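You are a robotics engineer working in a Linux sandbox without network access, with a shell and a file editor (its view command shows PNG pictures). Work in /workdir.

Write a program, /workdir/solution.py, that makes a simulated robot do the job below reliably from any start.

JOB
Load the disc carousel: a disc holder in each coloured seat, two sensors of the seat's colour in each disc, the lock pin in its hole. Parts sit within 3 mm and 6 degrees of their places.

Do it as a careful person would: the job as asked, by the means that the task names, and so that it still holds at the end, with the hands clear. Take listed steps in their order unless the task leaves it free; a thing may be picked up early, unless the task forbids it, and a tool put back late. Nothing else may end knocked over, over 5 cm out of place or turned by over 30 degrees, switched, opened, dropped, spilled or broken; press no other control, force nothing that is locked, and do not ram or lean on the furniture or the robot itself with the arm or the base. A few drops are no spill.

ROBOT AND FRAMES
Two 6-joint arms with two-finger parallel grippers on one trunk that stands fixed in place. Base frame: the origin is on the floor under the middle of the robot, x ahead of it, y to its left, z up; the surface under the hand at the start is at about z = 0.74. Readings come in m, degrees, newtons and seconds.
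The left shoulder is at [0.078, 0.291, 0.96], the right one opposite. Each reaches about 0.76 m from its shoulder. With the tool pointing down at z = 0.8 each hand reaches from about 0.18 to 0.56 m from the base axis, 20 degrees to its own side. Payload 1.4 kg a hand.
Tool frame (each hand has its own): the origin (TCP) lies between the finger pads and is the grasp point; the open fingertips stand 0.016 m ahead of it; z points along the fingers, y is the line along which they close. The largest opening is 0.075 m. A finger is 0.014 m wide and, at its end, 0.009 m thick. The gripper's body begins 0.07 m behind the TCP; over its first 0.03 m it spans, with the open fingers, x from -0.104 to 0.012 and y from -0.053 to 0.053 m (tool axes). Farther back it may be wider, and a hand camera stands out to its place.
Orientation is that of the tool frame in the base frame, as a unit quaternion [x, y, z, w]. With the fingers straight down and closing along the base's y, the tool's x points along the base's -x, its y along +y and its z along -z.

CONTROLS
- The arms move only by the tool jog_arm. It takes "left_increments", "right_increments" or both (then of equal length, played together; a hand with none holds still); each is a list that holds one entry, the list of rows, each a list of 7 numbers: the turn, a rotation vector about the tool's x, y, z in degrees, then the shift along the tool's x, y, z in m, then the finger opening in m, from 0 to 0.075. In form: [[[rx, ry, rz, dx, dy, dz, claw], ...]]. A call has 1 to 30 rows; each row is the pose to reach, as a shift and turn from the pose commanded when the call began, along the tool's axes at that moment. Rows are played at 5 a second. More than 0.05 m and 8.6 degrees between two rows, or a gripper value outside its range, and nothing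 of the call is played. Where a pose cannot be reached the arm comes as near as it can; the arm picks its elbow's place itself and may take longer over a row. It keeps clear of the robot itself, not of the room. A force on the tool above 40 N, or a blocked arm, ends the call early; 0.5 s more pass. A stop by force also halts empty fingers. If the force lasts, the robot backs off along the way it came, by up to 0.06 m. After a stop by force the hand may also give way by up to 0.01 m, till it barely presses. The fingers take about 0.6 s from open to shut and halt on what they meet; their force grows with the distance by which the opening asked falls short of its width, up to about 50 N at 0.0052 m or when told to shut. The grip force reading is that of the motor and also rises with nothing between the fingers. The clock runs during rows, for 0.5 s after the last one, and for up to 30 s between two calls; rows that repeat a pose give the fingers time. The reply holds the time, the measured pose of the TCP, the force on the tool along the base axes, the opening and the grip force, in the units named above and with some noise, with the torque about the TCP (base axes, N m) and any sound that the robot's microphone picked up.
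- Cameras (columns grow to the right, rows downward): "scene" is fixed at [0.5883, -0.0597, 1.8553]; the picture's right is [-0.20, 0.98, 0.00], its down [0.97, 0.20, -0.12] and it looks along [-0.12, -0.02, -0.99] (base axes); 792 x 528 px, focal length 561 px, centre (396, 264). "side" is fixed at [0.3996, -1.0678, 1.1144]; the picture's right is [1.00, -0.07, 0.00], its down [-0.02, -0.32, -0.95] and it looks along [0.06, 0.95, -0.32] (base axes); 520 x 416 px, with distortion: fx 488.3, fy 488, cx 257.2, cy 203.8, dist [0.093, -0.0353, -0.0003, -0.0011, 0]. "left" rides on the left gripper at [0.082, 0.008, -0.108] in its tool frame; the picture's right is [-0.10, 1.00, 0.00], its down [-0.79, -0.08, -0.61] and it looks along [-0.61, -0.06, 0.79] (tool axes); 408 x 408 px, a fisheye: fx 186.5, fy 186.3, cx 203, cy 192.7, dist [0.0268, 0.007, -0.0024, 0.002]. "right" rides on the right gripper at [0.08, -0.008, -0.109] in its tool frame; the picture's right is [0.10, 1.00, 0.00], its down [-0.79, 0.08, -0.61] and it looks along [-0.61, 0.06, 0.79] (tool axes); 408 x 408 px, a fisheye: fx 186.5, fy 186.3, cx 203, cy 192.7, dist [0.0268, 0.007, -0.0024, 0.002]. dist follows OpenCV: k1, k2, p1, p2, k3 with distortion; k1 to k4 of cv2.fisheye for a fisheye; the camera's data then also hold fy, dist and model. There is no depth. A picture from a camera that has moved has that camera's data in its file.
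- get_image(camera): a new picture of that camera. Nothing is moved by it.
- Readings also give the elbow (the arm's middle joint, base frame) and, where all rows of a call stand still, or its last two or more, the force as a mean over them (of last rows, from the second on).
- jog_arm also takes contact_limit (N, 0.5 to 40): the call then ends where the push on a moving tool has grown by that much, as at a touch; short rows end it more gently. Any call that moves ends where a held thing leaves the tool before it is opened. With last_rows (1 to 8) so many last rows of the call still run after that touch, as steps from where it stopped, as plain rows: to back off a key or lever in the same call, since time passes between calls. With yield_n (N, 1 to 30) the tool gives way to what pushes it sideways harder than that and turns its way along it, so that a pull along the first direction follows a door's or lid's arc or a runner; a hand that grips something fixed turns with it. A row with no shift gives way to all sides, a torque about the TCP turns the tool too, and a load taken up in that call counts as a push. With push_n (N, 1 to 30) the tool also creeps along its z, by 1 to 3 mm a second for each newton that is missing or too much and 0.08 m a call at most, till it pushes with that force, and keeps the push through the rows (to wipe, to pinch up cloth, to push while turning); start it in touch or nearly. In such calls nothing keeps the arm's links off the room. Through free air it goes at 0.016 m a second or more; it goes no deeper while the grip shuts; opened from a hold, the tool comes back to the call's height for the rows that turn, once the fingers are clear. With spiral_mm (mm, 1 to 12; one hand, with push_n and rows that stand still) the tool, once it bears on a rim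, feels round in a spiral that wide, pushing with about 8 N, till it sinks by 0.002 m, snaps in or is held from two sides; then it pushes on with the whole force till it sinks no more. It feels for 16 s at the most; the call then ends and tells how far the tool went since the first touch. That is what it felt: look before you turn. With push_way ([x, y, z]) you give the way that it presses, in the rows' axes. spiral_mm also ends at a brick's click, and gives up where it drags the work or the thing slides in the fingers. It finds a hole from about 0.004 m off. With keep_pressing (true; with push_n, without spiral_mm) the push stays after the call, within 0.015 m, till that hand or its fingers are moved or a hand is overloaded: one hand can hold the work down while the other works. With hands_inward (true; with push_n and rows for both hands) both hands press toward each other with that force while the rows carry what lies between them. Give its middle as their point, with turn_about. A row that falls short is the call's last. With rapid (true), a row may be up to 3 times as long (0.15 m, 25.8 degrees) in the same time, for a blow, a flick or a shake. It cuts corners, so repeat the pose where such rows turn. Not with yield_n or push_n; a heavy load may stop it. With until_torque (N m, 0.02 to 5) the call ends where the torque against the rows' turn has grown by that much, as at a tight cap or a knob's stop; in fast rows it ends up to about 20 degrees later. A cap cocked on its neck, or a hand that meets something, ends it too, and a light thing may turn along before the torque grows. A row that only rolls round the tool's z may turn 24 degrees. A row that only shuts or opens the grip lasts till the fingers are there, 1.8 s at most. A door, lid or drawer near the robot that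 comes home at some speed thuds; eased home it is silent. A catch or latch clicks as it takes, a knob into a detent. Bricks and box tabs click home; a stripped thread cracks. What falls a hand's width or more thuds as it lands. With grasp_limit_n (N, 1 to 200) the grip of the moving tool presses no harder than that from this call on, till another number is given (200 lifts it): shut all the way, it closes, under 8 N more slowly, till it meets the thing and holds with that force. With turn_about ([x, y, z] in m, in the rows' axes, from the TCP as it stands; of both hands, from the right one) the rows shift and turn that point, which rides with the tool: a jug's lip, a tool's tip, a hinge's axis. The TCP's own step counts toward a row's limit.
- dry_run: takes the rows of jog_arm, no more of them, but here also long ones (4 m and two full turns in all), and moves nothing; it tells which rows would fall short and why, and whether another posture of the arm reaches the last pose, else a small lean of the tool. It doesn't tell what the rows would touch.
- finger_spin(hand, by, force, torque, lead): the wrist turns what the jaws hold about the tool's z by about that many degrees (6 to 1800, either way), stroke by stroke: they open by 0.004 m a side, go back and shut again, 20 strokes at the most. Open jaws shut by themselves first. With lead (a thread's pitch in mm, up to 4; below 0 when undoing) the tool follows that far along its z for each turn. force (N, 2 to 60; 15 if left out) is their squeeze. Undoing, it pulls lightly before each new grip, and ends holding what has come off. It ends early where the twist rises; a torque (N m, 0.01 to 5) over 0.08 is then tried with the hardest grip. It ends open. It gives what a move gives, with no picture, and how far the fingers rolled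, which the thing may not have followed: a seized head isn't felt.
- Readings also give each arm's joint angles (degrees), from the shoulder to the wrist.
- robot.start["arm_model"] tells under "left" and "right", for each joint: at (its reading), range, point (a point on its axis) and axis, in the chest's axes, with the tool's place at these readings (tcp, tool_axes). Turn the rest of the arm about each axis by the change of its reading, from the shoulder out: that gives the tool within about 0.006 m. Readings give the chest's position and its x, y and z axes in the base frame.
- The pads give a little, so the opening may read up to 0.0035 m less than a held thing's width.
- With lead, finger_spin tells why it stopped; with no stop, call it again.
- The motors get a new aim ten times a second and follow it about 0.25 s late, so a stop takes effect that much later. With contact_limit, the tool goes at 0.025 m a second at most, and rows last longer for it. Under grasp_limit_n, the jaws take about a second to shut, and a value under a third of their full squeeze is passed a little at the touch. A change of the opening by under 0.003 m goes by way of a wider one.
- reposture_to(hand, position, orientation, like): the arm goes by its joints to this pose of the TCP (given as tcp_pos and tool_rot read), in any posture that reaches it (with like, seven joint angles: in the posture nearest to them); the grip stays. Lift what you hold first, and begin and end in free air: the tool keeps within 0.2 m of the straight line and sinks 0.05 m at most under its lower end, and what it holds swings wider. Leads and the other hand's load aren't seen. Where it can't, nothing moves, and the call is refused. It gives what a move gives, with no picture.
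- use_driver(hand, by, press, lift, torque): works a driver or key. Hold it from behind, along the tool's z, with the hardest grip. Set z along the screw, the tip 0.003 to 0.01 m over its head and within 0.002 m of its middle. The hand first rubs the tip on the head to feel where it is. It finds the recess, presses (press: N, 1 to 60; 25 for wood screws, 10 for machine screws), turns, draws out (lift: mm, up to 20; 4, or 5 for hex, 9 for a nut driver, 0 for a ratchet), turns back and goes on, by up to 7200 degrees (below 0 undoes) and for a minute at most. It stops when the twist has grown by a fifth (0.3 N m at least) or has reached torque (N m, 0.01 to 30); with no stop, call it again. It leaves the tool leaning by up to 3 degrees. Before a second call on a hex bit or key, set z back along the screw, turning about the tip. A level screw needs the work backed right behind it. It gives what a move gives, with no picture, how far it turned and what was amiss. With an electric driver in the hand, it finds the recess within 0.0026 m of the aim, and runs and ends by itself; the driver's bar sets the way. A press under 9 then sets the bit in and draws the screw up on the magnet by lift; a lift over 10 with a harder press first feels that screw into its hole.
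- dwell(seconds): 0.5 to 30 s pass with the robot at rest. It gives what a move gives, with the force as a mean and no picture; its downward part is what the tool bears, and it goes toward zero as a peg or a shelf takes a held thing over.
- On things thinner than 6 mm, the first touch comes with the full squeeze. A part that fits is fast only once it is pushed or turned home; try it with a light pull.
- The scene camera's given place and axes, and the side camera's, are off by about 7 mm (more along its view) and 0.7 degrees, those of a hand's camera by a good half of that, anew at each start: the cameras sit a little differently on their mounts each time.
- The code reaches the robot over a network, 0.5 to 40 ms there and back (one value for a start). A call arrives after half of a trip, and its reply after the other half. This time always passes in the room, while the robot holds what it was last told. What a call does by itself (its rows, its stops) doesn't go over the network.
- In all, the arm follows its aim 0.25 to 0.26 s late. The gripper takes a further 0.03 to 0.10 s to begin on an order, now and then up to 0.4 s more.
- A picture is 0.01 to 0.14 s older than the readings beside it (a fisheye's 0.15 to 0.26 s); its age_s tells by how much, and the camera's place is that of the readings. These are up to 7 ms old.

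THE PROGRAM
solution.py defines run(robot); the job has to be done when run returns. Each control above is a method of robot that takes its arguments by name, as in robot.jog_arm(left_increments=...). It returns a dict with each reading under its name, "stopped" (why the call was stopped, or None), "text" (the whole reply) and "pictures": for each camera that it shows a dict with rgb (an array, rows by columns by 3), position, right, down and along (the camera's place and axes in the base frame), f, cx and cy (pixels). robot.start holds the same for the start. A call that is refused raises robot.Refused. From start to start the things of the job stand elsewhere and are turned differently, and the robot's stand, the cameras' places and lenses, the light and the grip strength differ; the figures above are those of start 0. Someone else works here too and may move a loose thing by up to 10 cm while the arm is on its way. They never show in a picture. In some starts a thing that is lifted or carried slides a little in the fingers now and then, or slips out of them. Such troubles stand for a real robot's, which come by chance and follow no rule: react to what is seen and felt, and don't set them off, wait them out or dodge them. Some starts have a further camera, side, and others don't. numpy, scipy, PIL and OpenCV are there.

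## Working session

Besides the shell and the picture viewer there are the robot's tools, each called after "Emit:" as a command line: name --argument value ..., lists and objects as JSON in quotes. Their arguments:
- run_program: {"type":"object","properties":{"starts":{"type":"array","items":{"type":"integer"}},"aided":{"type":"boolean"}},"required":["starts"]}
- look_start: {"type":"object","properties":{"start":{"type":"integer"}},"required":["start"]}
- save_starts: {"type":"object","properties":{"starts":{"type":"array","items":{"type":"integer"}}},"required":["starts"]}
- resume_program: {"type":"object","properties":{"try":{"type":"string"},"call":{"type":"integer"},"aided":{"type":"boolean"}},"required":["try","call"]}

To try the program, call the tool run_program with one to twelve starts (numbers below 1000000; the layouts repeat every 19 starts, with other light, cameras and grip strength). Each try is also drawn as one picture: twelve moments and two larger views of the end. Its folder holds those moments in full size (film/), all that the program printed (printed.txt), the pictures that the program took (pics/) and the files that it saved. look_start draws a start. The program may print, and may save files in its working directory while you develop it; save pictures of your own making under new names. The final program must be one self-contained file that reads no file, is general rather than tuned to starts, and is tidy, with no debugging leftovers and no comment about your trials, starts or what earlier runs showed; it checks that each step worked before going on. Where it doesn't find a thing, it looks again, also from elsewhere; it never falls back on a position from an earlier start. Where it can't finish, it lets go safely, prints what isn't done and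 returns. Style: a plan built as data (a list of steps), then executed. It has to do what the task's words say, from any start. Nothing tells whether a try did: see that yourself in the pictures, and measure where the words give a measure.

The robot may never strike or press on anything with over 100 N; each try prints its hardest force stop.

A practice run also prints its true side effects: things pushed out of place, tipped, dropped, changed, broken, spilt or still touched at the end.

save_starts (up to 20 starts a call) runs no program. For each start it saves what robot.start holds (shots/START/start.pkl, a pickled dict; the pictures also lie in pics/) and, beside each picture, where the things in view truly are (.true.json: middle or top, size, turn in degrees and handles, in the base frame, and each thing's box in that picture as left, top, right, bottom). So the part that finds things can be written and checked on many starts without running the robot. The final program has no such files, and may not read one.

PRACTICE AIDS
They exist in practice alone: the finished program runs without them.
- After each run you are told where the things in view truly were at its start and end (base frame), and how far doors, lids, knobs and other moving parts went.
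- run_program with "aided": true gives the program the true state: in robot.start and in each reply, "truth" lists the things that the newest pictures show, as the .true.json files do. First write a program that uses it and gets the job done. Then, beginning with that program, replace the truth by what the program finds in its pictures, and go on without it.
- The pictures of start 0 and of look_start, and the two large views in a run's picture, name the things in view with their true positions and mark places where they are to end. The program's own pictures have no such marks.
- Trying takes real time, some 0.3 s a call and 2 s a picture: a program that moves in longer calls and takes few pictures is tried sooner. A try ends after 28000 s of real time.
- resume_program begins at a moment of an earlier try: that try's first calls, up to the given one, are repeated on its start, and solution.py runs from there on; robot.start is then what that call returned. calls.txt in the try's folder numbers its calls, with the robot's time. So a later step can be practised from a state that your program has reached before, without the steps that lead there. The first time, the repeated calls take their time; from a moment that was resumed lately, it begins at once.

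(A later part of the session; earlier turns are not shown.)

```bash
cd /workdir; cat src/p5_job.py
```

```text
# ---------------------------------------------------------------- the job

@dataclass(eq=False)
class Step:
    """Fits one part: at a frame on the carousel, or on the part of an earlier step, so deep."""
    name: str
    colour: str
    holder: str
    frame: np.ndarray
    depth: float


DISC_STEPS = [Step(f"disc holder in the {seat} seat", "black", None, frame, SEAT_DEPTH) for seat, frame in SEATS.items()]
SENSOR_STEPS = [Step(f"{seat} sensor in the {slot} slot", seat, f"disc holder in the {seat} seat", frame, SLOT_DEPTH)
                for seat in ("green", "blue", "purple", "red", "yellow") for slot, frame in SLOTS.items()]
PIN_STEP = Step("lock pin in its hole", "orange", None, LOCK, LOCK_DEPTH)
STEPS = [*DISC_STEPS, *SENSOR_STEPS, PIN_STEP]

# The plan: a method of Job and its arguments. A stage ends with an inspection of the carousel.
PLAN = [("survey",), ("make_room",), ("stage", DISC_STEPS), ("stage", DISC_STEPS + SENSOR_STEPS), ("stage", STEPS)]

# Places to look from: x, y towards the arm's own side, z; turn to that side, tilt; opening.
SURVEY = [((-0.10, 0.08, 0.21), 0, 0, 75), ((-0.09, -0.04, 0.17), 65, 5, 75), ((0.0, 0.0, 0.17), 0, 30, 45),
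          ((0.0, 0.10, 0.17), -70, 5, 15), ((0.10, 0.22, 0.17), -85, 15, 75), ((-0.08, 0.36, 0.21), 0, 0, 75)]
TABLE_AREA = np.array([(-0.26, -0.62), (0.32, 0.62)])
PLATE_AREA = np.array([(-0.16, -0.16), (0.16, 0.16)])
TOUR = box_points((-120, -480, 0), (140, 480, 0), (2, 5, 1))

# Leeways of a pose: aside, in height, in angle.
ROUGH, CLOSE, FINE = (1.5 * MM, 2.5 * MM, 1.2 * DEG), (MM, 1.5 * MM, 1.2 * DEG), (0.5 * MM, 1.5 * MM, 1.2 * DEG)
POISE, SHAKE = 3.5 * MM, 3 * MM
# At the most: tries at a hole, carries for a step, rounds of a stage, tours of the table.
TRIES, LEGS, ROUNDS, TOURS = 8, 12, 2, 2


def nominal(step):
    """The part of a step, at its place on the carousel."""
    holder = [nominal(other).frame for other in STEPS if other.name == step.holder]
    return Part(step.colour, holder[0] @ step.frame if holder else step.frame)


def resting_spread(view, part, aside, up, yaw):
    """The spread of a resting part, less what only its seeming size could tell."""
    sizes = np.array([aside, aside, up])
    blind = unit((part.head - view.frame[:3, 3]) / sizes)
    spread = np.diag([*sizes, 0, 0, 0 if part.kind is PIN_KIND and part.upright else yaw])
    spread[:3, :3] -= np.outer(sizes * blind, blind)
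    return np.kron(np.eye(2), part.frame[:3, :3].T) @ spread


def held_spread(held, eye):
    """The spread of a part between the fingers. Only a disc is large enough to show its distance."""
    spread = np.zeros((6, 6))
    if held.kind is DISC_KIND:
        spread = np.diag([2 * MM, MM, 2 * MM, 0.3 * DEG, 2 * DEG, 2 * DEG])
    else:
        spread[:3, 0] = 2 * MM * unit(np.cross(Y, held.head - eye))
    return np.kron(np.eye(2), held.frame[:3, :3].T) @ spread


def rise(view, disc):
    """How much higher than thought a disc on the carousel is, by its size in a close view."""
    _, fit = fit_part([(view, view.hidden)], disc.colour, disc.frame, [2 * MM] * 3 + [0, 0, DEG], (4, 3, 2, 1.5), True)
    return fit.steps[2]


def squared(frame, grasp, kind):
    """A part's frame in the tool's once the fingers have shut on it: centred and square between them."""
    pad = pose(position=PAD)
    offset = steps_of(inverse(pad) @ frame @ grasp.frame @ pad)
    return pad @ nudge(offset * (1, 0, 1, 0, 1, kind is DISC_KIND)) @ inverse(grasp.frame @ pad)


def swung(frame, width):
    """The frame of a sensor that was taken askew: unless held by its corners, it has swung flat or end on."""
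    frames = frame @ pose(turn(Z, np.arange(-90, 90) * DEG))
    return frames[np.abs(frames[:, 1, int(width > 15 * MM)]).argmax()] if width < 24.3 * MM else frame


class Search:
    """Where a held part has to seem to be when it truly is at its hole, after the tries that missed."""

    def __init__(self, doubt):
        draws = np.random.default_rng(0).standard_t(4, (3000, 4))
        self.places = 0.45 * MM * draws[:, :3] + draws[:, 3:] * doubt
        self.odds = np.ones(len(draws))

    def chances(self, aims):
        """The chance that a try at each aim goes in, for each of the places."""
        apart = np.linalg.norm((self.places - aims[..., None, :])[..., :2], axis=-1)
        return 0.9 / (1 + (apart / (1.1 * MM)) ** 6)

    def aim(self):
        best = self.places[(self.chances(self.places[:600]) @ self.odds).argmax()]
        return np.average(self.places, 0, self.chances(best) * self.odds)

    def missed(self, aim):
        """A try came to rest on the rim at this place."""
        level = np.exp(-((aim[2] + 0.3 * MM - self.places[:, 2]) / MM) ** 2)
        self.odds = self.odds * (1 - self.chances(aim)) * (0.03 + level)


class Job:
    def __init__(self, robot):
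        self.robot, self.loose, self.fitted = robot, [], {}
        self.tours, self.carries = TOURS, Counter()
        self.arms = [Arm(robot, side) for side in ("left", "right")]
        self.planner = self.scene_frame = self.floor = None

    @property
    def parts(self):
        return self.loose + list(self.fitted.values())

    def others(self, part):
        return [other for other in self.parts if other is not part]

    def missing(self):
        return [colour for colour, sort in SORTS.items() if sum(part.colour == colour for part in self.parts) < sort.count]

    def place_of(self, step):
        return self.fitted[step.holder].frame @ step.frame if step.holder else step.frame

    def park(self, but=None):
        for arm in self.arms:
            if arm is not but:
                arm.park()

    def attempt(self, action, *arguments):
        """Do something that may go wrong; tells whether it worked."""
        try:
            action(*arguments)
        except (Trouble, self.robot.Refused, ValueError, cv2.error) as trouble:
            print(trouble)
            return False
        return True

    # ---- looking

    def scene_picture(self):
        self.park()
        return self.robot.get_image(camera="scene")["pictures"]["scene"]

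    def scene_view(self):
        view = View(self.scene_picture(), self.scene_frame)
        view.hidden |= view.cover([solid for arm in self.arms for solid in arm.solids()])
        return view

    def look(self, arm):
        return arm.look(self.fitted.values())

    def looks_at(self, place, beyond=0.0):
        """Views of a place from above, from three sides. From beyond it, the fingers hide less of its surroundings."""
        arm = min(self.arms, key=lambda arm: np.linalg.norm((arm.shoulder - place)[:2]))
        ahead = unit((place - arm.shoulder) * (1, 1, 0))
        self.park(but=arm)
        for side in (0, 1, -1):
            tool = arm.station(place * (1, 1, 0) + beyond * ahead + 0.07 * side * np.cross(ahead, Z) + 0.165 * Z, 45 * DEG * side)
            if self.planner.clearance(arm, tool, WIDEST, self.parts) > 5 * MM:
                arm.travel(tool)
                yield self.look(arm)

    def survey(self):
        """Find the carousel, calibrate both arms on it, and find the parts."""
        view, carousel = next(filter(None, (locate_carousel(self.scene_picture()) for _ in range(3))), (None, None))
        if view is None:
            raise Trouble("the carousel isn't in sight")
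        for arm in self.arms:
            arm.model.carousel = carousel
        self.scene_frame = view.frame
        scene = self.scene_view()
        self.planner, self.floor = Planner(self.arms, find_backdrop(scene)), find_floor(scene)
        self.take_stock(scene, (0, 0), 1.0)
        for arm in self.arms:
            views = []
            for (x, y, z), turned, tilt, opening in SURVEY:
                arm.opening = opening * MM
                arm.travel(arm.station(np.array([x, y * arm.outward, z]), turned * arm.outward * DEG, tilt * DEG))
                views.append(self.look(arm))
            arm.find_fingers(views)
            arm.park()
            for view in views:
                self.take_stock(view, view.frame[:2, 3], 0.25)

    def carousel_cover(self, view):
        return view.cover([PLATE.prism(PLATE_BOTTOM, RING_TOP), *(part.solid for part in self.fitted.values())])

    def lookalikes(self, view, colour):
        """A mask of the seats and the floor, as far as they might pass for parts of a colour."""
        rings = [solid for seat in SEATS if similar(colour, seat) for solid in ring_solids(seat)]
        hub = [HUB.prism(PLATE_TOP, RING_TOP)] * (colour == "black")
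        return view.cover(rings + hub + self.floor * similar(colour, "yellow"))

    def take_stock(self, view, centre, half):
        """Bring the standing parts up to date with what a view shows of a square of the table."""
        low, high = np.clip([np.subtract(centre, half), np.add(centre, half)], *TABLE_AREA)
        fallen = [part for part in self.loose if not (part.upright and part.on_table)]
        hidden = view.hidden | self.carousel_cover(view) | view.cover([part.solid for part in fallen])
        table = table_colour(view, hidden)
        self.loose = [part for part in self.loose
                      if np.abs(part.frame[:2, 3] - centre).max() > half or not vanished(view, hidden, table, part)]
        found = [part for colour in SORTS
                 for part in find_parts(view, hidden | self.lookalikes(view, colour), table, colour, low, high)]
        for new in sorted(found, key=lambda part: -part.match):
            if new.match < 0.55:
                break
            old = min(filter(new.may_be, self.loose), key=new.distance, default=None)
            if old is None:
                self.loose.append(new)
            elif old not in fallen and old.view is not view and new.merit > 0.8 * old.merit:
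                old.frame = nearest_twin(new.kind, new.frame, old.frame)
                old.colour, old.error, old.match, old.view = new.colour, new.error, new.match, view

    def recognise(self, views, step):
        """Enter the part of a step as fitted if some views together show it in its place."""
        place, small = self.place_of(step), [part.solid for part in self.parts if part.kind is not DISC_KIND]
        sights = [(view, view.hidden | view.cover(small)) for view in views]
        frame, fit = fit_part(sights, step.colour, place, [2 * MM] * 3 + [3 * DEG] * 3, (5, 3, 2, 1.5), True)
        turned = fit.steps[3:5] if step is PIN_STEP else fit.steps[3:]
        if fit.share > 0.6 and np.linalg.norm(fit.steps[:3]) < 2.2 * MM and np.linalg.norm(turned) < 4 * DEG:
            self.fitted[step.name] = Part(step.colour, levelled(frame, place))
        return step.name in self.fitted

    def strays(self, views, place, half, colour):
        """What views of a square show of unknown parts of a colour, low on the table or high on the plate."""
        known = [part.solid for part in self.parts if colour == "black" or part.kind is not DISC_KIND]
        obstacles = STATION + [part.obstacle for part in self.parts]
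        for heights, area in (((3 * MM, PLATE_TOP), TABLE_AREA), ((PLATE_TOP, 0.1), PLATE_AREA)):
            (low, high), sights = np.clip([place[:2] - half, place[:2] + half], *area), []
            if len(views) < 2 or (high - low).min() < 0.02:
                continue
            for view in views:
                carousel = self.carousel_cover(view)
                hidden = view.hidden | view.cover(known) | self.lookalikes(view, colour) | carousel * (area is TABLE_AREA)
                sights.append((view, hidden, table_colour(view, view.hidden | carousel)))
            for head in find_blobs(sights, colour, low, high, heights):
                if head[0] < self.planner.card(head[1]):
                    yield examine_stray(sights, colour, head, obstacles)

    def hunt(self, place, colours, step=None):
        """Look for parts of some colours round a place, unless a step is done after all; look twice where in doubt."""
        def best(*arguments):
            return max(self.strays(*arguments), key=lambda part: part.match, default=Part(colour, np.eye(4)))

        views = list(self.looks_at(place, 0.04))
        if step and views and self.recognise(views, step):
            return
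        for colour in colours:
            part = best(views, place, 0.2, colour)
            if 0.2 < part.match < 0.8:
                part = best(views + list(self.looks_at(part.head)), part.head, 0.04, colour)
            if part.match > 0.38:
                self.loose.append(part)

    def seek(self):
        """Look for missing parts with the scene camera, and then all over the table."""
        if self.missing():
            self.take_stock(self.scene_view(), (0, 0), 1.0)
        if self.missing() and self.tours:
            for place in sorted(TOUR, key=np.linalg.norm):
                self.attempt(self.hunt, place, self.missing())
                if not self.missing():
                    return
            self.tours -= 1

    def refit(self, view, part, spread, hidden, seated=False, reaches=(5, 3, 2, 1.5)):
        """Fit a part's frame anew to a view."""
        frame, fit = fit_part([(view, hidden)], part.colour, part.frame, spread, reaches, seated)
        if fit.matched >= 8:
            part.frame = frame
        return fit

    def confirm(self, view, part, aside, yaw, extra=(), least=0):
        """Fit a resting part to a view, past whatever stands before it; tells whether the view agrees."""
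        eye = view.frame[:3, 3]
        nearer = [other for other in self.others(part)
                  if np.linalg.norm(other.head - eye) < np.linalg.norm(part.head - eye) and other.head[2] > part.head[2] - 15 * MM]
        hidden = view.hidden | view.cover([other.solid for other in [*nearer, *extra]])
        on_plate = part.head[2] > PLATE_TOP
        if not on_plate:
            hidden |= self.carousel_cover(view)
        up = aside / 1000 if on_plate else (0.7 if view.located else 1.5) * MM
        fit = self.refit(view, part, resting_spread(view, part, aside, up, yaw), hidden, on_plate)
        return fit.matched >= max(0.45 * fit.seen - 6, least)

    def sits(self, view, part, place):
        """Whether a view shows a part in its place on the carousel."""
        seen = self.confirm(view, part, 2 * MM, 3 * DEG, least=8)
        offset = steps_of(inverse(place) @ nearest_twin(part.kind, part.frame, place))
        return seen and np.linalg.norm(offset[:3]) < 2.8 * MM and (part.kind is PIN_KIND or abs(offset[5]) < 6 * DEG)

    def shows(self, view, step):
        """Whether a view shows the part of a step in its place."""
        part = self.fitted[step.name]
        frame, sits = part.frame, self.sits(view, part, self.place_of(step))
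        part.frame = frame
        return sits

    def inspect(self):
        """Strike off the fitted parts that no view shows in their places any more."""
        doubted = [step for step in STEPS if step.name in self.fitted]
        for step in doubted:
            for view in self.looks_at(nominal(step).head) if step in doubted else ():
                doubted = [other for other in doubted if not self.shows(view, other)]
                if step not in doubted:
                    break
        for step in STEPS:
            if step in doubted or step.holder not in (None, *self.fitted):
                self.fitted.pop(step.name, None)
        if doubted:
            raise Trouble("no longer in place: " + "; ".join(step.name for step in doubted))

    def sight(self, arm, holder=None):
        """Look, and fit the held part and the disc that it goes into; tells whether the part was found."""
        view = self.look(arm)
        if not arm.holding:
            raise Trouble("the part has slipped out of the fingers")
        part, slid = [Part(arm.held.colour, arm.tool @ arm.held.frame) for _ in range(2)]
        hidden = view.hidden if part.kind is DISC_KIND else view.border
        spread = held_spread(arm.held, arm.mount[:3, 3])
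        fit = self.refit(view, part, spread, hidden)
        if fit.share < 0.7:
            wider = self.refit(view, slid, 2 * spread, hidden, reaches=(14, 10, 7, 5, 3, 2, 1.5))
            if wider.share > max(fit.share + 0.15, 0.55):
                part, fit = slid, wider
        arm.held.frame = inverse(arm.tool) @ part.frame
        if holder and not self.confirm(view, holder, 0.4 * MM, DEG, [part]):
            raise Trouble("the disc holder isn't in its seat")
        return fit.share > (0.35 if part.kind is DISC_KIND else 0.15)

    # ---- handling

    def opening(self, arm, tool, width, others):
        """The opening that leaves as much room outside the fingers as inside."""
        spares = np.array([5, 7, 10, 13, 16]) * MM
        gaps = [self.planner.clearance(arm, tool, width + spare, others) for spare in spares]
        return min(width + spares[np.minimum(spares / 2, gaps).argmax()], WIDEST)

    def verify(self, view, part):
        """Fit a loose part to a view, or strike it off."""
        if not (part in self.loose and self.confirm(view, part, 2.5 * MM, 4 * DEG)):
            self.loose = [other for other in self.loose if other is not part]
            raise Trouble("the part isn't where it was")

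    def approach(self, arm, part, grasp):
        """Bring the fingers just over a part, after a look at it and at what stands near it."""
        def cost():
            return self.planner.costs(arm, part.frame[None], [grasp], self.others(part)).item()

        colour, planned = part.colour, cost()
        arm.opening = self.opening(arm, part.frame @ grasp.frame, grasp.width, self.others(part)) * bool(grasp.width)
        arm.travel(arm.within_reach(backed(part.frame @ grasp.frame, HOVER + 15 * MM), 20 * MM))
        view = self.look(arm)
        self.take_stock(view, part.frame[:2, 3], 0.14)
        self.verify(view, part)
        if part.colour != colour or cost() > 1.3 * planned + 2:
            raise Trouble("the part stands otherwise than planned")
        above = max(part.top - moved(part.frame @ grasp.frame, PAD[None])[0, 2], 0) + 13 * MM
        arm.line(arm.within_reach(backed(part.frame @ grasp.frame, above)))
        self.verify(self.look(arm), part)
        arm.settle(arm.within_reach(backed(part.frame @ grasp.frame, above)), ROUGH)

    def take(self, leg):
        """Shut the fingers on a part."""
        arm, part, grasp = leg.arm, leg.part, skewed(leg.grasp, leg.skew)
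        self.approach(arm, part, grasp)
        arm.line(part.frame @ grasp.frame, 5 * MM)
        arm.settle(part.frame @ grasp.frame, CLOSE)
        self.verify(self.look(arm), part)
        if arm.miss(part.frame @ grasp.frame)[2] > 5 * MM:
            raise Trouble("the hand doesn't get down to the part")
        held = inverse(arm.tool) @ part.frame
        arm.grip(0)
        self.loose.remove(part)
        if not (leg.grasp.width - 5 * MM if grasp.square else 4 * MM) < arm.width < leg.grasp.width + 2.5 * MM:
            arm.grip(grasp.width + SPARE)
            raise Trouble("the fingers missed the part")
        arm.held = Part(part.colour, squared(held, leg.grasp, part.kind))
        if part.kind is SENSOR_KIND and not grasp.square:
            arm.held.frame = swung(arm.held.frame, arm.width)

    def drag(self, leg):
        """Draw a part along with the shut fingertips pressed on it; it is left to be looked for anew."""
        arm, part, shift = leg.arm, leg.part, (leg.goal - leg.part.frame)[:3, 3]
        self.approach(arm, part, leg.grasp)
        self.loose.remove(part)
        self.planner.failures.append((arm, arm.bound_for))
        pressed = lifted(part.frame @ leg.grasp.frame, -10 * MM)
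        arm.line(pressed, 4 * MM)
        arm.follow(arm.reach(pose(position=np.linspace(0, shift, round(np.linalg.norm(shift) / (5 * MM)))) @ pressed)[0])
        arm.line(arm.within_reach(lifted(arm.tool, HOVER)))

    def lift(self, arm):
        """Raise a held part. Near the carousel it is first drawn away from the overhanging plate."""
        start, corners = arm.tool, moved(arm.tool, arm.held.solid)
        away, gap = unit(corners.mean(0) * (1, 1, 0)), PLATE.gap(corners).min()
        for room in (12 * MM, 22 * MM):
            foot, height = start, HOVER
            if gap < room and corners[:, 2].min() < PLATE_BOTTOM / 2:
                foot, height = pose(position=5 * MM * Z + (room - gap) * away) @ start, HOVER + 15 * MM
                arm.line(foot, 4 * MM)
            top = arm.within_reach(lifted(foot, height))
            arm.line(top)
            if arm.miss(top)[2] > -13 * MM:
                return
        raise Trouble("the part is caught")

    def push(self, arm, height):
        """Press a held part down for as long as it sinks, and shake it where it stops short of its height zero."""
        shake = 0.0
        for _ in range(8):
            before = height()
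            arm.press(np.clip(before + 4 * MM, 2 * MM, 9 * MM), shake)
            stuck = before - height() < 1.5 * MM
            if height() < MM or stuck and shake:
                return
            shake = SHAKE if stuck else 0.0

    def insert(self, arm, goal, depth, holder):
        """Bring a held part home in a place of some depth; the goal is in the holder's frame, if any."""
        def tool(height, aim=np.zeros(3)):
            return pose(position=aim + height * Z) @ (holder.frame @ goal if holder else goal) @ inverse(held.frame)

        def offset():
            return arm.miss(tool(0), held.frame[:3, 3])

        def sight():
            if not self.sight(arm, holder):
                raise Trouble("the part has turned in the fingers")

        held = arm.held
        arm.travel(arm.within_reach(tool(depth + 22 * MM), 10 * MM))
        sight()
        arm.line(tool(depth + 6 * MM), 5 * MM)
        sight()
        ray = arm.tool[:3, :3] @ unit(held.head - arm.mount[:3, 3])
        search = Search(ray * (0.5 if held.kind is DISC_KIND else 1.5) * MM)
        for _ in range(TRIES):
            foot, aim = held.frame[:3, 3], search.aim()
            arm.settle(tool(depth, aim), FINE if depth > SEAT_DEPTH else CLOSE, foot, POISE)
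            arm.dip((offset() - aim)[2] - depth + 3.5 * MM, foot)
            touched = offset() - depth * Z
            self.push(arm, lambda: offset()[2])
            self.sight(arm, holder)
            height = offset()[2]
            tips = moved(inverse(held.frame), finger_points(FINGER_ROOM, arm.width))[..., 2].min()
            if height < min(depth - 3.5 * MM + np.clip(depth - tips, 0, 1.5 * MM), 4.5 * MM) + max(aim[2], 0):
                return
            if height > depth - 5 * MM:
                search.missed(np.r_[touched[:2], height - depth])
            arm.line(lifted(arm.tool, max(depth + aim[2] - height, 0) + POISE), 4 * MM)
        raise Trouble("the part doesn't go in")

    def release(self, arm, width, place):
        """Let go of a part that rests in a place, and draw back."""
        part = Part(arm.held.colour, levelled(arm.tool @ arm.held.frame, place))
        arm.grip(self.opening(arm, arm.tool, width, self.parts))
        arm.held = None
        arm.line(arm.within_reach(lifted(arm.tool, HOVER)))
        return part

    def set_down(self, leg, place):
        """Set a held part on the table. One that lies there is left to be looked for anew."""
        def tool(height):
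            return lifted(place, height) @ inverse(arm.held.frame)

        arm = leg.arm
        place = levelled(place @ leg.grasp.frame @ arm.held.frame, place)
        arm.travel(arm.within_reach(tool(25 * MM), 10 * MM))
        self.sight(arm)
        arm.line(tool(8 * MM), 5 * MM)
        self.sight(arm)
        arm.settle(tool(5 * MM), ROUGH, arm.held.frame[:3, 3])
        arm.line(tool(-3.5 * MM), 4 * MM)
        self.sight(arm)
        part = self.release(arm, leg.grasp.width, place)
        if part.upright and self.confirm(self.look(arm), part, 2 * MM, 3 * DEG):
            self.loose.append(part)

    def carry(self, leg, step):
        """Carry a part one leg on."""
        arm = leg.arm
        self.park(but=arm)
        if not leg.grasp.width:
            return self.drag(leg)
        self.take(leg)
        self.lift(arm)
        if not leg.last:
            return self.set_down(leg, leg.goal)
        holder = self.fitted.get(step.holder)
        self.insert(arm, inverse(holder.frame) @ leg.goal if holder else leg.goal, step.depth, holder)
        part = self.release(arm, leg.grasp.width, leg.goal)
        view = self.look(arm)
        if not self.sits(view, part, self.place_of(step)) or part.kind is DISC_KIND and rise(view, part) > 1.7 * MM:
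            raise Trouble("the part doesn't sit in its place")
        self.fitted[step.name] = part

    def let_go(self, arm):
        """Lower a held part on whatever is under it, and open the fingers."""
        tools = lifted(arm.tool, -np.arange(0, 0.3, 2 * MM)[:, None])
        corners = moved(tools, arm.held.solid)
        gaps = np.min([*self.planner.gaps(arm, tools, arm.width, self.parts), corners[..., 2].min(1),
                       least_gaps(corners, STATION + [part.obstacle for part in self.parts])], 0)
        self.attempt(arm.line, tools[np.argmax(gaps < 2 * MM)], 4 * MM)
        arm.grip(arm.width + 2 * SPARE)

    def transfer(self, leg, step=None):
        """Carry a part. If that goes wrong, empty the hand safely and find out where the part is."""
        arm, count = leg.arm, len(self.parts)
        if not self.attempt(self.carry, leg, step) and (arm.holding or not arm.held):
            self.planner.failures.append((arm, arm.bound_for))
        for place in self.planner.parkings(leg, self.parts) if arm.holding else ():
            if arm.holding:
                self.attempt(self.set_down, leg, place)
        if arm.holding:
            self.attempt(self.let_go, arm)
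        arm.held = None
        if len(self.parts) < count:
            self.attempt(self.hunt, arm.tool[:3, 3], [leg.part.colour], step if leg.last else None)
        self.attempt(self.seek)

    # ---- the plan's actions

    def make_room(self):
        """Move parts away that the loaded carousel would shut in."""
        self.attempt(self.seek)
        loaded = [nominal(step) for step in DISC_STEPS + SENSOR_STEPS]
        for part in [part for part in self.loose if part.kind is not DISC_KIND]:
            now, then = [self.planner.takes(part, self.others(part) + more)[1].min() for more in ([], loaded)]
            if then > now + 3 and part in self.loose:
                goal = next(nominal(step).frame for step in STEPS if step.colour == part.colour)
                legs = [leg for leg in self.planner.legs(part, goal, self.parts, -99, loaded) if not leg.last]
                if legs:
                    self.transfer(min(legs, key=lambda leg: leg.cost))

    def fit(self, step):
        """Fit one part, in as many legs as it takes; a part that fell on something goes first."""
        while step.name not in self.fitted and step.holder in (None, *self.fitted) and self.carries[step.name] < LEGS:
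            self.carries[step.name] += 1
            parts, detour = [part for part in self.loose if part.colour == step.colour], DETOUR * self.carries[step.name]
            legs = [leg for part in parts for leg in self.planner.legs(part, self.place_of(step), self.parts, detour)]
            if min([leg.cost for leg in legs], default=np.inf) > DRAG_COST + detour + 2:
                legs += [leg for part in parts if part.on_table for leg in self.planner.drags(part, self.parts, detour)]
            if not legs:
                return
            self.transfer(min(legs, key=lambda leg: (leg.part.on_table, leg.cost)), step)

    def stage(self, steps):
        """Go through some steps until an inspection finds them all done; parts left over get a closer look."""
        for _ in range(ROUNDS):
            self.tours = max(self.tours, 1)
            for step in steps:
                self.fit(step)
            if self.attempt(self.inspect) and all(step.name in self.fitted for step in steps):
                return
            wanted = [step.colour for step in steps if step.name not in self.fitted]
            for part in [part for part in self.loose if part.colour in wanted]:
                self.loose.remove(part)
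                self.attempt(self.hunt, part.head, [part.colour])
            self.attempt(self.seek)


def run(robot):
    job = Job(robot)
    for action, *arguments in PLAN:
        if not job.attempt(getattr(job, action), *arguments):
            break
    for arm in job.arms:
        job.attempt(arm.park)
    undone = [step.name for step in STEPS if step.name not in job.fitted]
    print("Not done: " + "; ".join(undone) if undone else "The carousel is loaded and locked.")
```

```bash
cd /workdir; cat src/p3_arm.py
```

```text
# ---------------------------------------------------------------- arms

# With its elbow nearly straight an arm doesn't follow its commands.
LEAST_BEND = 22 * DEG


class Chain:
    """One arm's six joints in the base frame, as its motors read them."""

    JOINTS = [0, 1, 3, 4, 5, 6]
    UPRIGHT = np.array([0, 0, 90, 90, 90, 0]) * DEG

    def __init__(self, start, side):
        model = start["arm_model"][side]
        chest = pose(np.array(start["chest axes"]).T, start["chest position"])
        self.limits = np.radians(model["range"])[self.JOINTS]
        self.first = self.zero = np.radians(model["at"])[self.JOINTS]
        self.points = moved(chest, np.array(model["point"])[self.JOINTS])
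        self.axes = unit(np.array(model["axis"])[self.JOINTS]) @ chest[:3, :3].T
        self.tool = chest @ pose(Rotation.from_matrix(np.array(model["tool_axes"]).T).as_matrix(), model["tcp"])
        self.tool, self.points, self.axes = self.links(self.UPRIGHT)
        self.zero = self.UPRIGHT
        self.signs = np.sign(self.axes[range(6), [2, 1, 1, 1, 0, 2]])

    def links(self, joints):
        """The tool's frame, and each joint's point and axis."""
        frame, points, axes = pose(position=0 * joints[..., :3]), [], []
        for k, (point, axis) in enumerate(zip(self.points, self.axes)):
            points.append(frame[..., :3, :3] @ point + frame[..., :3, 3])
            axes.append(frame[..., :3, :3] @ axis)
            rotation = turn(axis, joints[..., k] - self.zero[k])
            frame = frame @ pose(rotation, point - rotation @ point)
        return frame @ self.tool, np.stack(points, -2), np.stack(axes, -2)

    def forward(self, joints):
        return self.links(joints)[0]

    def solve(self, tool):
        """The joints for tool frames."""
        def planar(vector):
            return vector[..., 0] - 1j * vector[..., 2]

        points = self.points
        rotation = tool[..., :3, :3] @ self.tool[:3, :3].T
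        wrist_at_zero = np.r_[points[5, :2], points[4, 2]]
        wrist = tool[..., :3, 3] - rotation @ (self.tool[:3, 3] - wrist_at_zero) - points[0]
        swing = np.arctan2(wrist[..., 1], wrist[..., 0])
        rest = turn(Z, -swing) @ rotation
        pitch = np.arctan2(rest[..., 0, 2], rest[..., 2, 2])
        lean = -np.arcsin(np.clip(rest[..., 1, 2], -1, 1))
        roll = np.arctan2(rest[..., 1, 0], rest[..., 1, 1])
        span = (np.hypot(wrist[..., 0], wrist[..., 1]) - 1j * wrist[..., 2] - planar(points[1] - points[0])
                - planar(wrist_at_zero - points[3]) * np.exp(1j * pitch))
        upper, fore = planar(points[2] - points[1]), planar(points[3] - points[2])
        bend = np.arccos(np.clip((abs(span) ** 2 - abs(upper) ** 2 - abs(fore) ** 2) / (2 * abs(upper * fore)), -1, 1))
        elbow = bend - np.angle(fore / upper)
        shoulder = np.angle(span / (upper + fore * np.exp(1j * elbow)))
        return self.UPRIGHT + self.signs * np.stack([swing, shoulder, elbow, pitch - shoulder - elbow, lean, roll], -1)

    def trunk_gaps(self, joints):
        """How much nearer to itself the robot lets the hand come."""
        tool, points, _ = self.links(joints)
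        centres = moved(tool, HAND_BALLS[:, :3])
        beyond = np.abs(centres - TRUNK_CENTRE) - TRUNK_HALF
        plate = np.linalg.norm(np.maximum(beyond, 0), axis=-1) + np.minimum(beyond.max(-1), 0)
        offsets, upper = centres - points[..., 1:2, :], unit(points[..., 2:3, :] - points[..., 1:2, :])
        arm = np.linalg.norm(offsets - np.maximum((offsets * upper).sum(-1, keepdims=True), 0) * upper, axis=-1)
        return (np.minimum(plate, arm - ARM_RADIUS) - HAND_BALLS[:, 3]).min(-1)

    def weight(self, joints):
        """The torque of the arm's own weight on each joint, roughly."""
        tool, points, axes = self.links(joints)
        centres = [(points[..., k, :] + points[..., k + 1, :]) / 2 for k in (1, 2, 3)]
        centres += [points[..., 5, :], tool[..., :3, :3] @ (-0.044, 0, -0.09) + tool[..., :3, 3]]
        torques = np.zeros(joints.shape)
        for link, (centre, mass) in enumerate(zip(centres, (1.2, 1.0, 0.45, 0.4, 0.6)), 1):
            levers = np.cross(centre[..., None, :] - points, -9.81 * mass * Z)
            torques += (axes * levers).sum(-1) * (np.arange(6) <= link)
        return torques


class Calibration:
    """Where an arm's camera truly is for given readings, learnt from views of the seats."""

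    # Six numbers each: base, joint offsets, sag per N m, play by weight, play by motion, camera.
    MEAN = np.array([[0, 0, 0, 0, 0, 0], [0, 0, 0, 0, 0, 0], [0, 0.05, 0.07, 0.4, 0.65, 0],
                     [0, 0, 0, 0.15, 0.05, 0], [0.14, 0.07, 0.03, 0.03, 0.08, 0.04], [0, 0, 0, 0, 0, 0]]) * DEG
    SPREAD = np.array([[25 * MM, 25 * MM, 8 * MM, 0.3 * DEG, 0.3 * DEG, 2.5 * DEG],
                       np.array([0, 2, 2, 2, 2, 2]) * DEG, np.array([0, 0.05, 0.08, 0.25, 0.4, 0]) * DEG,
                       np.array([0, 0, 0, 0.15, 0.1, 0]) * DEG, np.full(6, 0.05 * DEG),
                       [5 * MM, 5 * MM, 5 * MM, 0.8 * DEG, 0.8 * DEG, 0.8 * DEG]])
    SCATTER = np.array([0.35 * MM] * 3 + [0.07 * DEG] * 3)

    def __init__(self, chain, mount, carousel):
        self.chain, self.mount, self.carousel = chain, mount, carousel
        self.state, self.covariance, self.views = np.zeros(36), np.eye(36), []

    def terms(self, state):
        return np.moveaxis(self.MEAN + self.SPREAD * state.reshape(state.shape[:-1] + (6, 6)), -2, 0)

    @property
    def play(self):
        return np.maximum(self.terms(self.state)[4], 0.01 * DEG)

    def ends(self, terms):
        """The base frame in the carousel's, and the camera's frame in the tool's."""
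        shoulder = pose(position=self.chain.points[0])
        return inverse(self.carousel) @ shoulder @ nudge(terms[0]) @ inverse(shoulder), self.mount @ nudge(terms[5])

    def droop(self, joints, terms):
        weight = self.chain.weight(joints)
        return terms[1] + terms[2] * weight + terms[3] * np.tanh(weight / 0.1)

    def camera(self, joints, slack, state=None):
        terms = self.terms(self.state if state is None else state)
        base, eye = self.ends(terms)
        return base @ self.chain.forward(joints + self.droop(joints, terms) - terms[4] * slack) @ eye

    def joints(self, cameras):
        """The readings for camera frames, and how far they stay from a limit or a straight elbow."""
        terms = self.terms(self.state)
        base, eye = self.ends(terms)
        true = self.chain.solve(inverse(base) @ cameras @ inverse(eye))
        joints = true - self.droop(true - terms[1], terms)
        room = np.minimum(joints - self.chain.limits[:, 0], self.chain.limits[:, 1] - joints).min(-1)
        return joints, np.minimum(room, (np.minimum(true[..., 2], joints[..., 2]) - LEAST_BEND) / 2)

    def misses(self, joints, slack, cameras):
        """How far the model is from camera frames, and the slopes of that."""
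        states = self.state + np.vstack([np.zeros(36), 1e-4 * np.eye(36)])
        misses = steps_of(inverse(cameras) @ self.camera(joints, slack, states[:, None]))
        return misses[0], np.moveaxis(misses[1:] - misses[0], 0, -1) / 1e-4

    def spread(self, joints, slack):
        """The square root of the camera frame's covariance."""
        slopes = self.misses(joints[None], slack[None], self.camera(joints, slack)[None])[1][0]
        return np.linalg.cholesky(slopes @ self.covariance @ slopes.T + np.diag((1.5 * self.SCATTER) ** 2))

    def learn(self, joints, slack, camera, information):
        noise = np.linalg.inv(information + np.eye(6)) + np.diag(self.SCATTER ** 2)
        self.views.append((joints, slack, camera, np.linalg.inv(np.linalg.cholesky(noise))))
        joints, slack, cameras, whiten = map(np.array, zip(*self.views))
        for _ in range(3):
            misses, slopes = self.misses(joints, slack, cameras)
            misses, slopes = (whiten @ misses[..., None])[..., 0], whiten @ slopes
            trust = np.ones(len(misses))
            if len(misses) > 6:
                trust = (1 + (misses ** 2).sum(1) / 25) ** -0.5
            misses, slopes = (misses * trust[:, None]).ravel(), (slopes * trust[:, None, None]).reshape(-1, 36)
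            self.covariance = np.linalg.inv(slopes.T @ slopes + np.eye(36))
            self.state = self.state - self.covariance @ (slopes.T @ misses + self.state)


# The height at which a hand crosses the table, and its greatest distance from the shoulder then.
CRUISE, SWING = 0.18, 0.5


class Arm:
    """One arm with its gripper and camera. Its tool frames are true ones, in the carousel's frame."""

    # A moving joint trails its command by FRICTION, give or take JUMP. On turning back,
    # that changes by STICK for each degree.
    FRICTION = np.array([0.25, 0.8, 0.22, 0.36, 0.5, 0.44]) * DEG
    JUMP = np.array([0.03, 0.17, 0.15, 0.17, 0.22, 0.12]) * DEG
    STICK = np.array([1.2, 8.0, 3.0, 4.0, 5.0, 5.0])
    # A joint at rest starts to move at about this lead, and a small step errs by STEP_ERROR.
    BREAKAWAY = np.array([0.39, 1.1, 0.52, 0.52, 0.6, 0.5]) * DEG
    STEP_ERROR = np.array([0.06, 0.14, 0.16, 0.12, 0.09, 0.09]) * DEG
    SUBSETS = np.indices((2,) * 6).reshape(6, -1).T

    def __init__(self, robot, side):
        self.robot, self.side = robot, side
        self.outward = 1 if side == "left" else -1
        self.chain = Chain(robot.start, side)
        self.joints = self.command = self.chain.first
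        self.slack, self.breakaway = np.zeros(6), np.array([self.BREAKAWAY] * 2)
        self.opening, self.width = WIDEST, robot.start[side + "_width"]
        self.mount = inverse(self.chain.forward(self.joints)) @ camera_pose(robot.start["pictures"][side])
        self.model = Calibration(self.chain, self.mount, standing(0, 0, TABLE_HEIGHT))
        self.trim, self.bound_for, self.parked, self.held = np.eye(4), np.eye(4), False, None

    @property
    def tool(self):
        return self.trim @ self.model.camera(self.joints, self.slack) @ inverse(self.mount)

    @property
    def holding(self):
        return self.held is not None and self.width > 4 * MM

    @property
    def base(self):
        return inverse(self.model.carousel) @ pose(position=self.model.terms(self.model.state)[0][:3])

    @property
    def shoulder(self):
        return moved(self.base, self.chain.points[:1])[0]

    def reach(self, tools):
        """The joints for tool frames, and their margins."""
        return self.model.joints(inverse(self.trim) @ tools @ self.mount)

    def solids(self):
        """The whole arm, generously, as convex solids."""
        tool, points, _ = self.chain.links(self.joints)
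        cube = box_points((-65,) * 3, (65,) * 3, (2, 2, 2))
        links = [np.vstack([points[a] + cube, points[b] + cube]) for a, b in ((0, 2), (2, 3), (3, 5))]
        hand = moved(tool, box_points((-130, -80, -150), (130, 80, 40), (2, 2, 2)))
        return [moved(self.base, solid) for solid in links + [hand]]

    def note(self, joints):
        self.slack = np.clip(self.slack + (joints - self.joints) / self.model.play, -1, 1)
        self.joints = joints

    def read(self, reply):
        """Take the joints from a reply: its angles, refined by its finer reading of the tool."""
        joints = np.radians(reply[self.side + "_joint angles"])[Chain.JOINTS]
        told = pose(Rotation.from_quat(reply[self.side + "_tool_rot"]).as_matrix(), reply[self.side + "_tcp_pos"])
        misses = steps_of(inverse(told) @ self.chain.forward(joints + np.vstack([np.zeros(6), 1e-6 * np.eye(6)])))
        misses = misses / np.array([0.06 * MM] * 3 + [0.05 * DEG] * 3)
        slopes = (misses[1:] - misses[0]) / 1e-6
        self.note(joints - np.linalg.solve(slopes @ slopes.T + np.eye(6) / (0.04 * DEG) ** 2, slopes @ misses[0]))
        self.width = reply[self.side + "_width"]

    def send(self, commands):
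        """Play joint commands, a row each, with more rows between those that lie far apart."""
        rows, commands = [], np.clip(commands, *(self.chain.limits + (DEG / 2, -DEG / 2)).T)
        commands[:, 2] = np.maximum(commands[:, 2], LEAST_BEND - 2 * DEG)
        for start, end in zip([self.command, *commands], commands):
            for count in range(1, 200):
                frames = self.chain.forward(np.linspace(start, end, count + 1))
                steps = steps_of(inverse(frames[:-1]) @ frames[1:])
                if max(np.linalg.norm(steps[:, :3], axis=1).max() / 0.04,
                       np.linalg.norm(steps[:, 3:], axis=1).max() / (8.2 * DEG),
                       np.abs(end - start)[:3].max() / count / (6 * DEG)) < 1:
                    break
            rows.extend(np.linspace(start, end, count + 1)[1:])
        for first in range(0, len(rows), 30):
            batch = np.array(rows[first:first + 30])
            steps = steps_of(inverse(self.chain.forward(self.command)) @ self.chain.forward(batch))
            table = np.c_[steps[:, 3:] / DEG, steps[:, :3], np.full(len(batch), self.opening)]
            reply = self.robot.jog_arm(**{self.side + "_increments": [table.tolist()]})
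            self.command = batch[-1]
            self.read(reply)
            if reply["stopped"] or any(name.startswith(self.side + " hand out of reach") for name in reply):
                astray, self.command = np.abs(self.command - self.joints).max() > 3 * DEG, self.joints
                self.rest()
                if reply["stopped"] or astray:
                    raise Trouble(f"the {self.side} arm was stopped: {reply['stopped'] or 'out of reach'}")
        return reply

    def rest(self):
        """Make the arm's aim the place where it is; rows only ever tell it changes of its aim."""
        tool = self.chain.forward(self.joints)
        try:
            reply = self.robot.reposture_to(hand=self.side, position=tool[:3, 3].tolist(),
                                            orientation=Rotation.from_matrix(tool[:3, :3]).as_quat().tolist(),
                                            like=np.insert(self.joints / DEG, 2, 0).tolist())
        except self.robot.Refused:
            return
        self.command = self.joints
        self.read(reply)
        if reply["stopped"]:
            self.command = self.joints

    def follow(self, path):
        """Move along joint waypoints, leading each joint by its play and its friction."""
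        play, most = self.model.play, self.FRICTION + 2 * self.JUMP
        joints, slack, lag, commands = self.joints, self.slack, np.clip(self.command - self.joints, -most, most), []
        for goal in path:
            travel = goal - (joints - play * slack)
            moving = np.abs(travel) > self.JUMP / 2
            slack = np.where(moving, np.sign(travel), slack)
            step = np.where(moving, goal + play * slack - joints, 0)
            limit = np.maximum(self.FRICTION, np.sign(step) * lag - np.abs(step) / 2)
            lag = np.where(moving, np.clip(lag + self.STICK * step, -limit, limit), lag)
            joints = joints + step
            commands.append(joints + lag)
        return self.send(commands + commands[-1:])

    def line(self, goal, step=7 * MM):
        """Move the tool straight to a frame, by about one step a row."""
        start = self.tool
        change = steps_of(inverse(start) @ goal)
        count = max(1, round(np.linalg.norm(change[:3]) / step))
        path, margins = self.reach(start @ nudge(np.arange(1, count + 1)[:, None] / count * change))
        if margins.min() < -DEG:
            raise Trouble(f"the {self.side} arm can't reach")
        return self.follow(path)

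    def within_reach(self, tool, pull=0.0, margin=2 * DEG):
        """The frame itself or, tilted or drawn towards the shoulder, the nearest that can be reached."""
        outward = unit((tool[:3, 3] - self.shoulder) * (1, 1, 0))
        tilts, pulls = [grid.ravel() for grid in np.meshgrid(np.arange(-24, 31) * DEG, np.linspace(0, pull, 21))]
        frames = pose(turn(np.cross(outward, Z), tilts) @ tool[:3, :3], tool[:3, 3] - pulls[:, None] * outward)
        lack = np.maximum(margin - self.reach(frames)[1], 0)
        return self.off_trunk(frames[np.argmin(np.abs(tilts) + 5 * pulls + 20 * lack)])

    def off_trunk(self, tool):
        """The frame itself or, slid forward between the fingers, the nearest that stays clear of the robot."""
        ahead, across, shifts = self.base[:3, 0], tool[:3, 1], np.arange(40) * MM
        frames = pose(position=shifts[:, None] * unit(ahead - ahead @ across * across)) @ tool
        return frames[np.argmin(shifts + 10 * np.maximum(7 * MM - self.chain.trunk_gaps(self.reach(frames)[0]), 0))]

    def travel(self, goal):
        """Rise, swing over everything and come down to a frame."""
        def upright(frame):
            rise, heights = CRUISE - frame[2, 3], 3 * MM * np.arange(1, 9) ** 2
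            heights = [*heights[heights < rise], max(rise, 0)]
            return [frame] + [self.within_reach(lifted(frame, height), height / 3, min(height * 3, 4 * DEG)) for height in heights]

        up, (down, margins) = self.reach(np.array(upright(self.tool)))[0], self.reach(np.array(upright(goal)))
        self.bound_for = goal
        if margins.min() < -DEG:
            raise Trouble(f"the {self.side} arm can't reach")
        count = int(np.abs(down[-1] - up[-1]).max() / (20 * DEG)) + 2
        over = []
        for joints in np.linspace(up[-1], down[-1], count + 1)[1:-1]:
            frame = self.model.camera(joints, np.zeros(6)) @ inverse(self.mount)
            frame = lifted(frame, max(CRUISE - frame[2, 3], 0))
            offset = (frame[:3, 3] - self.shoulder) * (1, 1, 0)
            frame[:3, 3] -= unit(offset) * max(np.linalg.norm(offset) - SWING, 0)
            over.append(self.reach(self.within_reach(frame, 0.05, 4 * DEG))[0])
        self.parked = False
        self.follow([*up[1:], up[-1], *over, down[-1], *down[::-1]])
        self.rest()

    def station(self, position, turned=0.0, tilt=0.0):
        """A frame to look or wait from, near a position, turned from the shoulder's bearing."""
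        offset = (position - self.shoulder)[:2]
        bearing, distance = np.arctan2(offset[1], offset[0]), np.linalg.norm(offset)
        place = self.shoulder[:2] + offset * np.clip(distance, 0.28, 0.58) / distance
        return self.within_reach(pose(pointing(bearing + turned, tilt), (*place, position[2])), 0.15, 4 * DEG)

    def park(self):
        if not self.parked:
            aside = self.model.carousel[:3, :3].T @ (0.12, 0.26 * self.outward, 0)
            self.travel(self.station(self.shoulder * (1, 1, 0) + aside + 0.23 * Z))
            self.parked = True

    def miss(self, goal, point=PAD):
        """How far a point of the tool is from where it is at a frame."""
        return (moved(self.tool, point[None]) - moved(goal, point[None]))[0]

    def inch(self, steps, rows=1):
        """Turn joints by small steps: a short lead breaks their friction, then all are left at ease."""
        start, way = self.joints, np.sign(steps)
        end = start + steps + self.model.play * (way - self.slack) * np.abs(way)
        lead = way * self.breakaway[(way > 0).astype(int), range(6)]
        self.send([*(np.linspace(start, end, rows + 1)[1:] + lead), end + lead, end])
        return (end - self.joints) * way

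    def slopes(self, goal, point):
        """How far a point of the tool and its axes are from a goal, and how each joint changes that."""
        probes = self.joints - self.model.play * self.slack + np.vstack([np.zeros(6), 1e-5 * np.eye(6)])
        tools = self.trim @ self.model.camera(probes, 0) @ inverse(self.mount)
        misses = np.c_[moved(tools, point[None])[:, 0] - moved(goal, point[None]),
                       steps_of(tools @ inverse(goal))[:, 3:]]
        return misses[0], (misses[1:] - misses[0]) / 1e-5

    def dip(self, drop, point=PAD):
        """Lower a point of the tool by the shoulder alone: its arc is exact, as the other joints stick."""
        self.inch(np.eye(6)[1] * -drop / self.slopes(self.tool, point)[1][1, 2], rows=2)

    def settle(self, goal, leeway, point=PAD, over=0.0, rounds=8):
        """Bring a point of the tool to its goal, within a leeway aside, in height and in angle.

        With over, it stays that high over the goal, at the place from which a dip leads there.
        Every joint that moves adds its own error, so as few are moved as will do.
        """
        leeway = np.repeat(leeway, (2, 1, 3))
        for _ in range(rounds):
            miss, slopes = self.slopes(goal, point)
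            if over:
                arc = slopes[1] / slopes[1, 2] - np.eye(6)[2]
                miss, slopes = miss - miss[2] * arc - over * np.eye(6)[2], slopes - slopes[:, 2:3] * arc
            miss, slopes = miss / leeway, slopes / leeway
            if max(np.linalg.norm(miss[:2]), abs(miss[2]), np.linalg.norm(miss[3:])) < 1:
                return True
            steps = -miss @ np.linalg.pinv(self.SUBSETS[1:, :, None] * slopes)
            steps /= np.maximum(np.abs(steps).max(1, keepdims=True) / (1.5 * DEG), 1)
            errors = (self.STEP_ERROR ** 2 * self.SUBSETS[1:] + (steps / 6) ** 2) @ (slopes ** 2).sum(1)
            step = (steps * self.SUBSETS[1:])[(((miss + steps @ slopes) ** 2).sum(1) + errors).argmin()]
            shortfalls = self.inch(step)
            learnt = self.breakaway + np.array([step < 0, step > 0]) * shortfalls / 4
            self.breakaway = np.clip(learnt, 0.4 * self.BREAKAWAY, 2 * self.BREAKAWAY)
        return False

    def press(self, drop, shake=0.0):
        """Press straight down; shaking to and fro lets a part slip off a ledge."""
        sways = turn(Z, np.arange(9) * 160 * DEG) @ (shake * X) if shake else np.zeros((0, 3))
        offsets = np.vstack([-drop / 2 * Z, np.repeat(sways, 2, 0) - drop * Z, -drop * Z])
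        self.follow(self.reach(pose(position=offsets) @ self.tool)[0])

    def grip(self, opening):
        self.opening = float(np.clip(opening, 0, WIDEST))
        return self.send([self.command])

    def look(self, fitted):
        """Take a picture, and fit the camera's frame to the seats that show in it."""
        self.send([self.joints] * 2)
        picture = self.robot.get_image(camera=self.side)["pictures"][self.side]
        view = View(picture, self.model.camera(self.joints, self.slack))
        spread = self.model.spread(self.joints, self.slack)
        tool = view.frame @ inverse(self.mount)
        view.hidden = view.border | cv2.dilate(view.cover(hand_solids(tool, self.width)), np.ones((3, 3)))
        view.hidden |= view.cover(moved(self.base, np.array(TRUNK_TILES)))
        hidden = view.hidden | view.cover([part.solid for part in fitted])
        if self.held:
            hidden |= view.cover([moved(tool, self.held.solid)])
        guess, reaches = view.frame, (4, 3, 2, 1.5)
        if len(self.model.views) < 4:
            view.frame = guess = inverse(find_seats(view, (0, 0), (0.2, 0.2), [0.0])) @ guess
            reaches = (10, 8, 6) + reaches
        sight = (view, hidden, lambda steps: inverse(guess @ nudge(steps)), seat_edges)
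        fit = fit_edges([sight], spread, reaches)
        view.located = fit.matched > 25 and fit.share > 0.55
        if view.located:
            view.frame = guess @ nudge(fit.steps)
            self.model.learn(self.joints, self.slack, view.frame, fit.information)
        else:
            view.frame = self.model.camera(self.joints, self.slack)
        self.trim = view.frame @ inverse(self.model.camera(self.joints, self.slack))
        view.width, view.fit = self.width, fit
        return view

    def find_fingers(self, views):
        """Fit the camera's place on the hand to the fingers' outline."""
        sights = [(view, view.border, lambda steps: inverse(self.model.mount @ nudge(steps)),
                   lambda eye, view=view: finger_edges(view.width)) for view in views]
        fit = fit_edges(sights, np.array([5 * MM] * 3 + [0.3 * DEG] * 3), (14, 10, 7, 5, 3, 2, 1.5))
        if fit.share < 0.5:
            raise Trouble(f"the {self.side} camera doesn't show the fingers")
        self.mount = self.model.mount @ nudge(fit.steps)
        return fit
```

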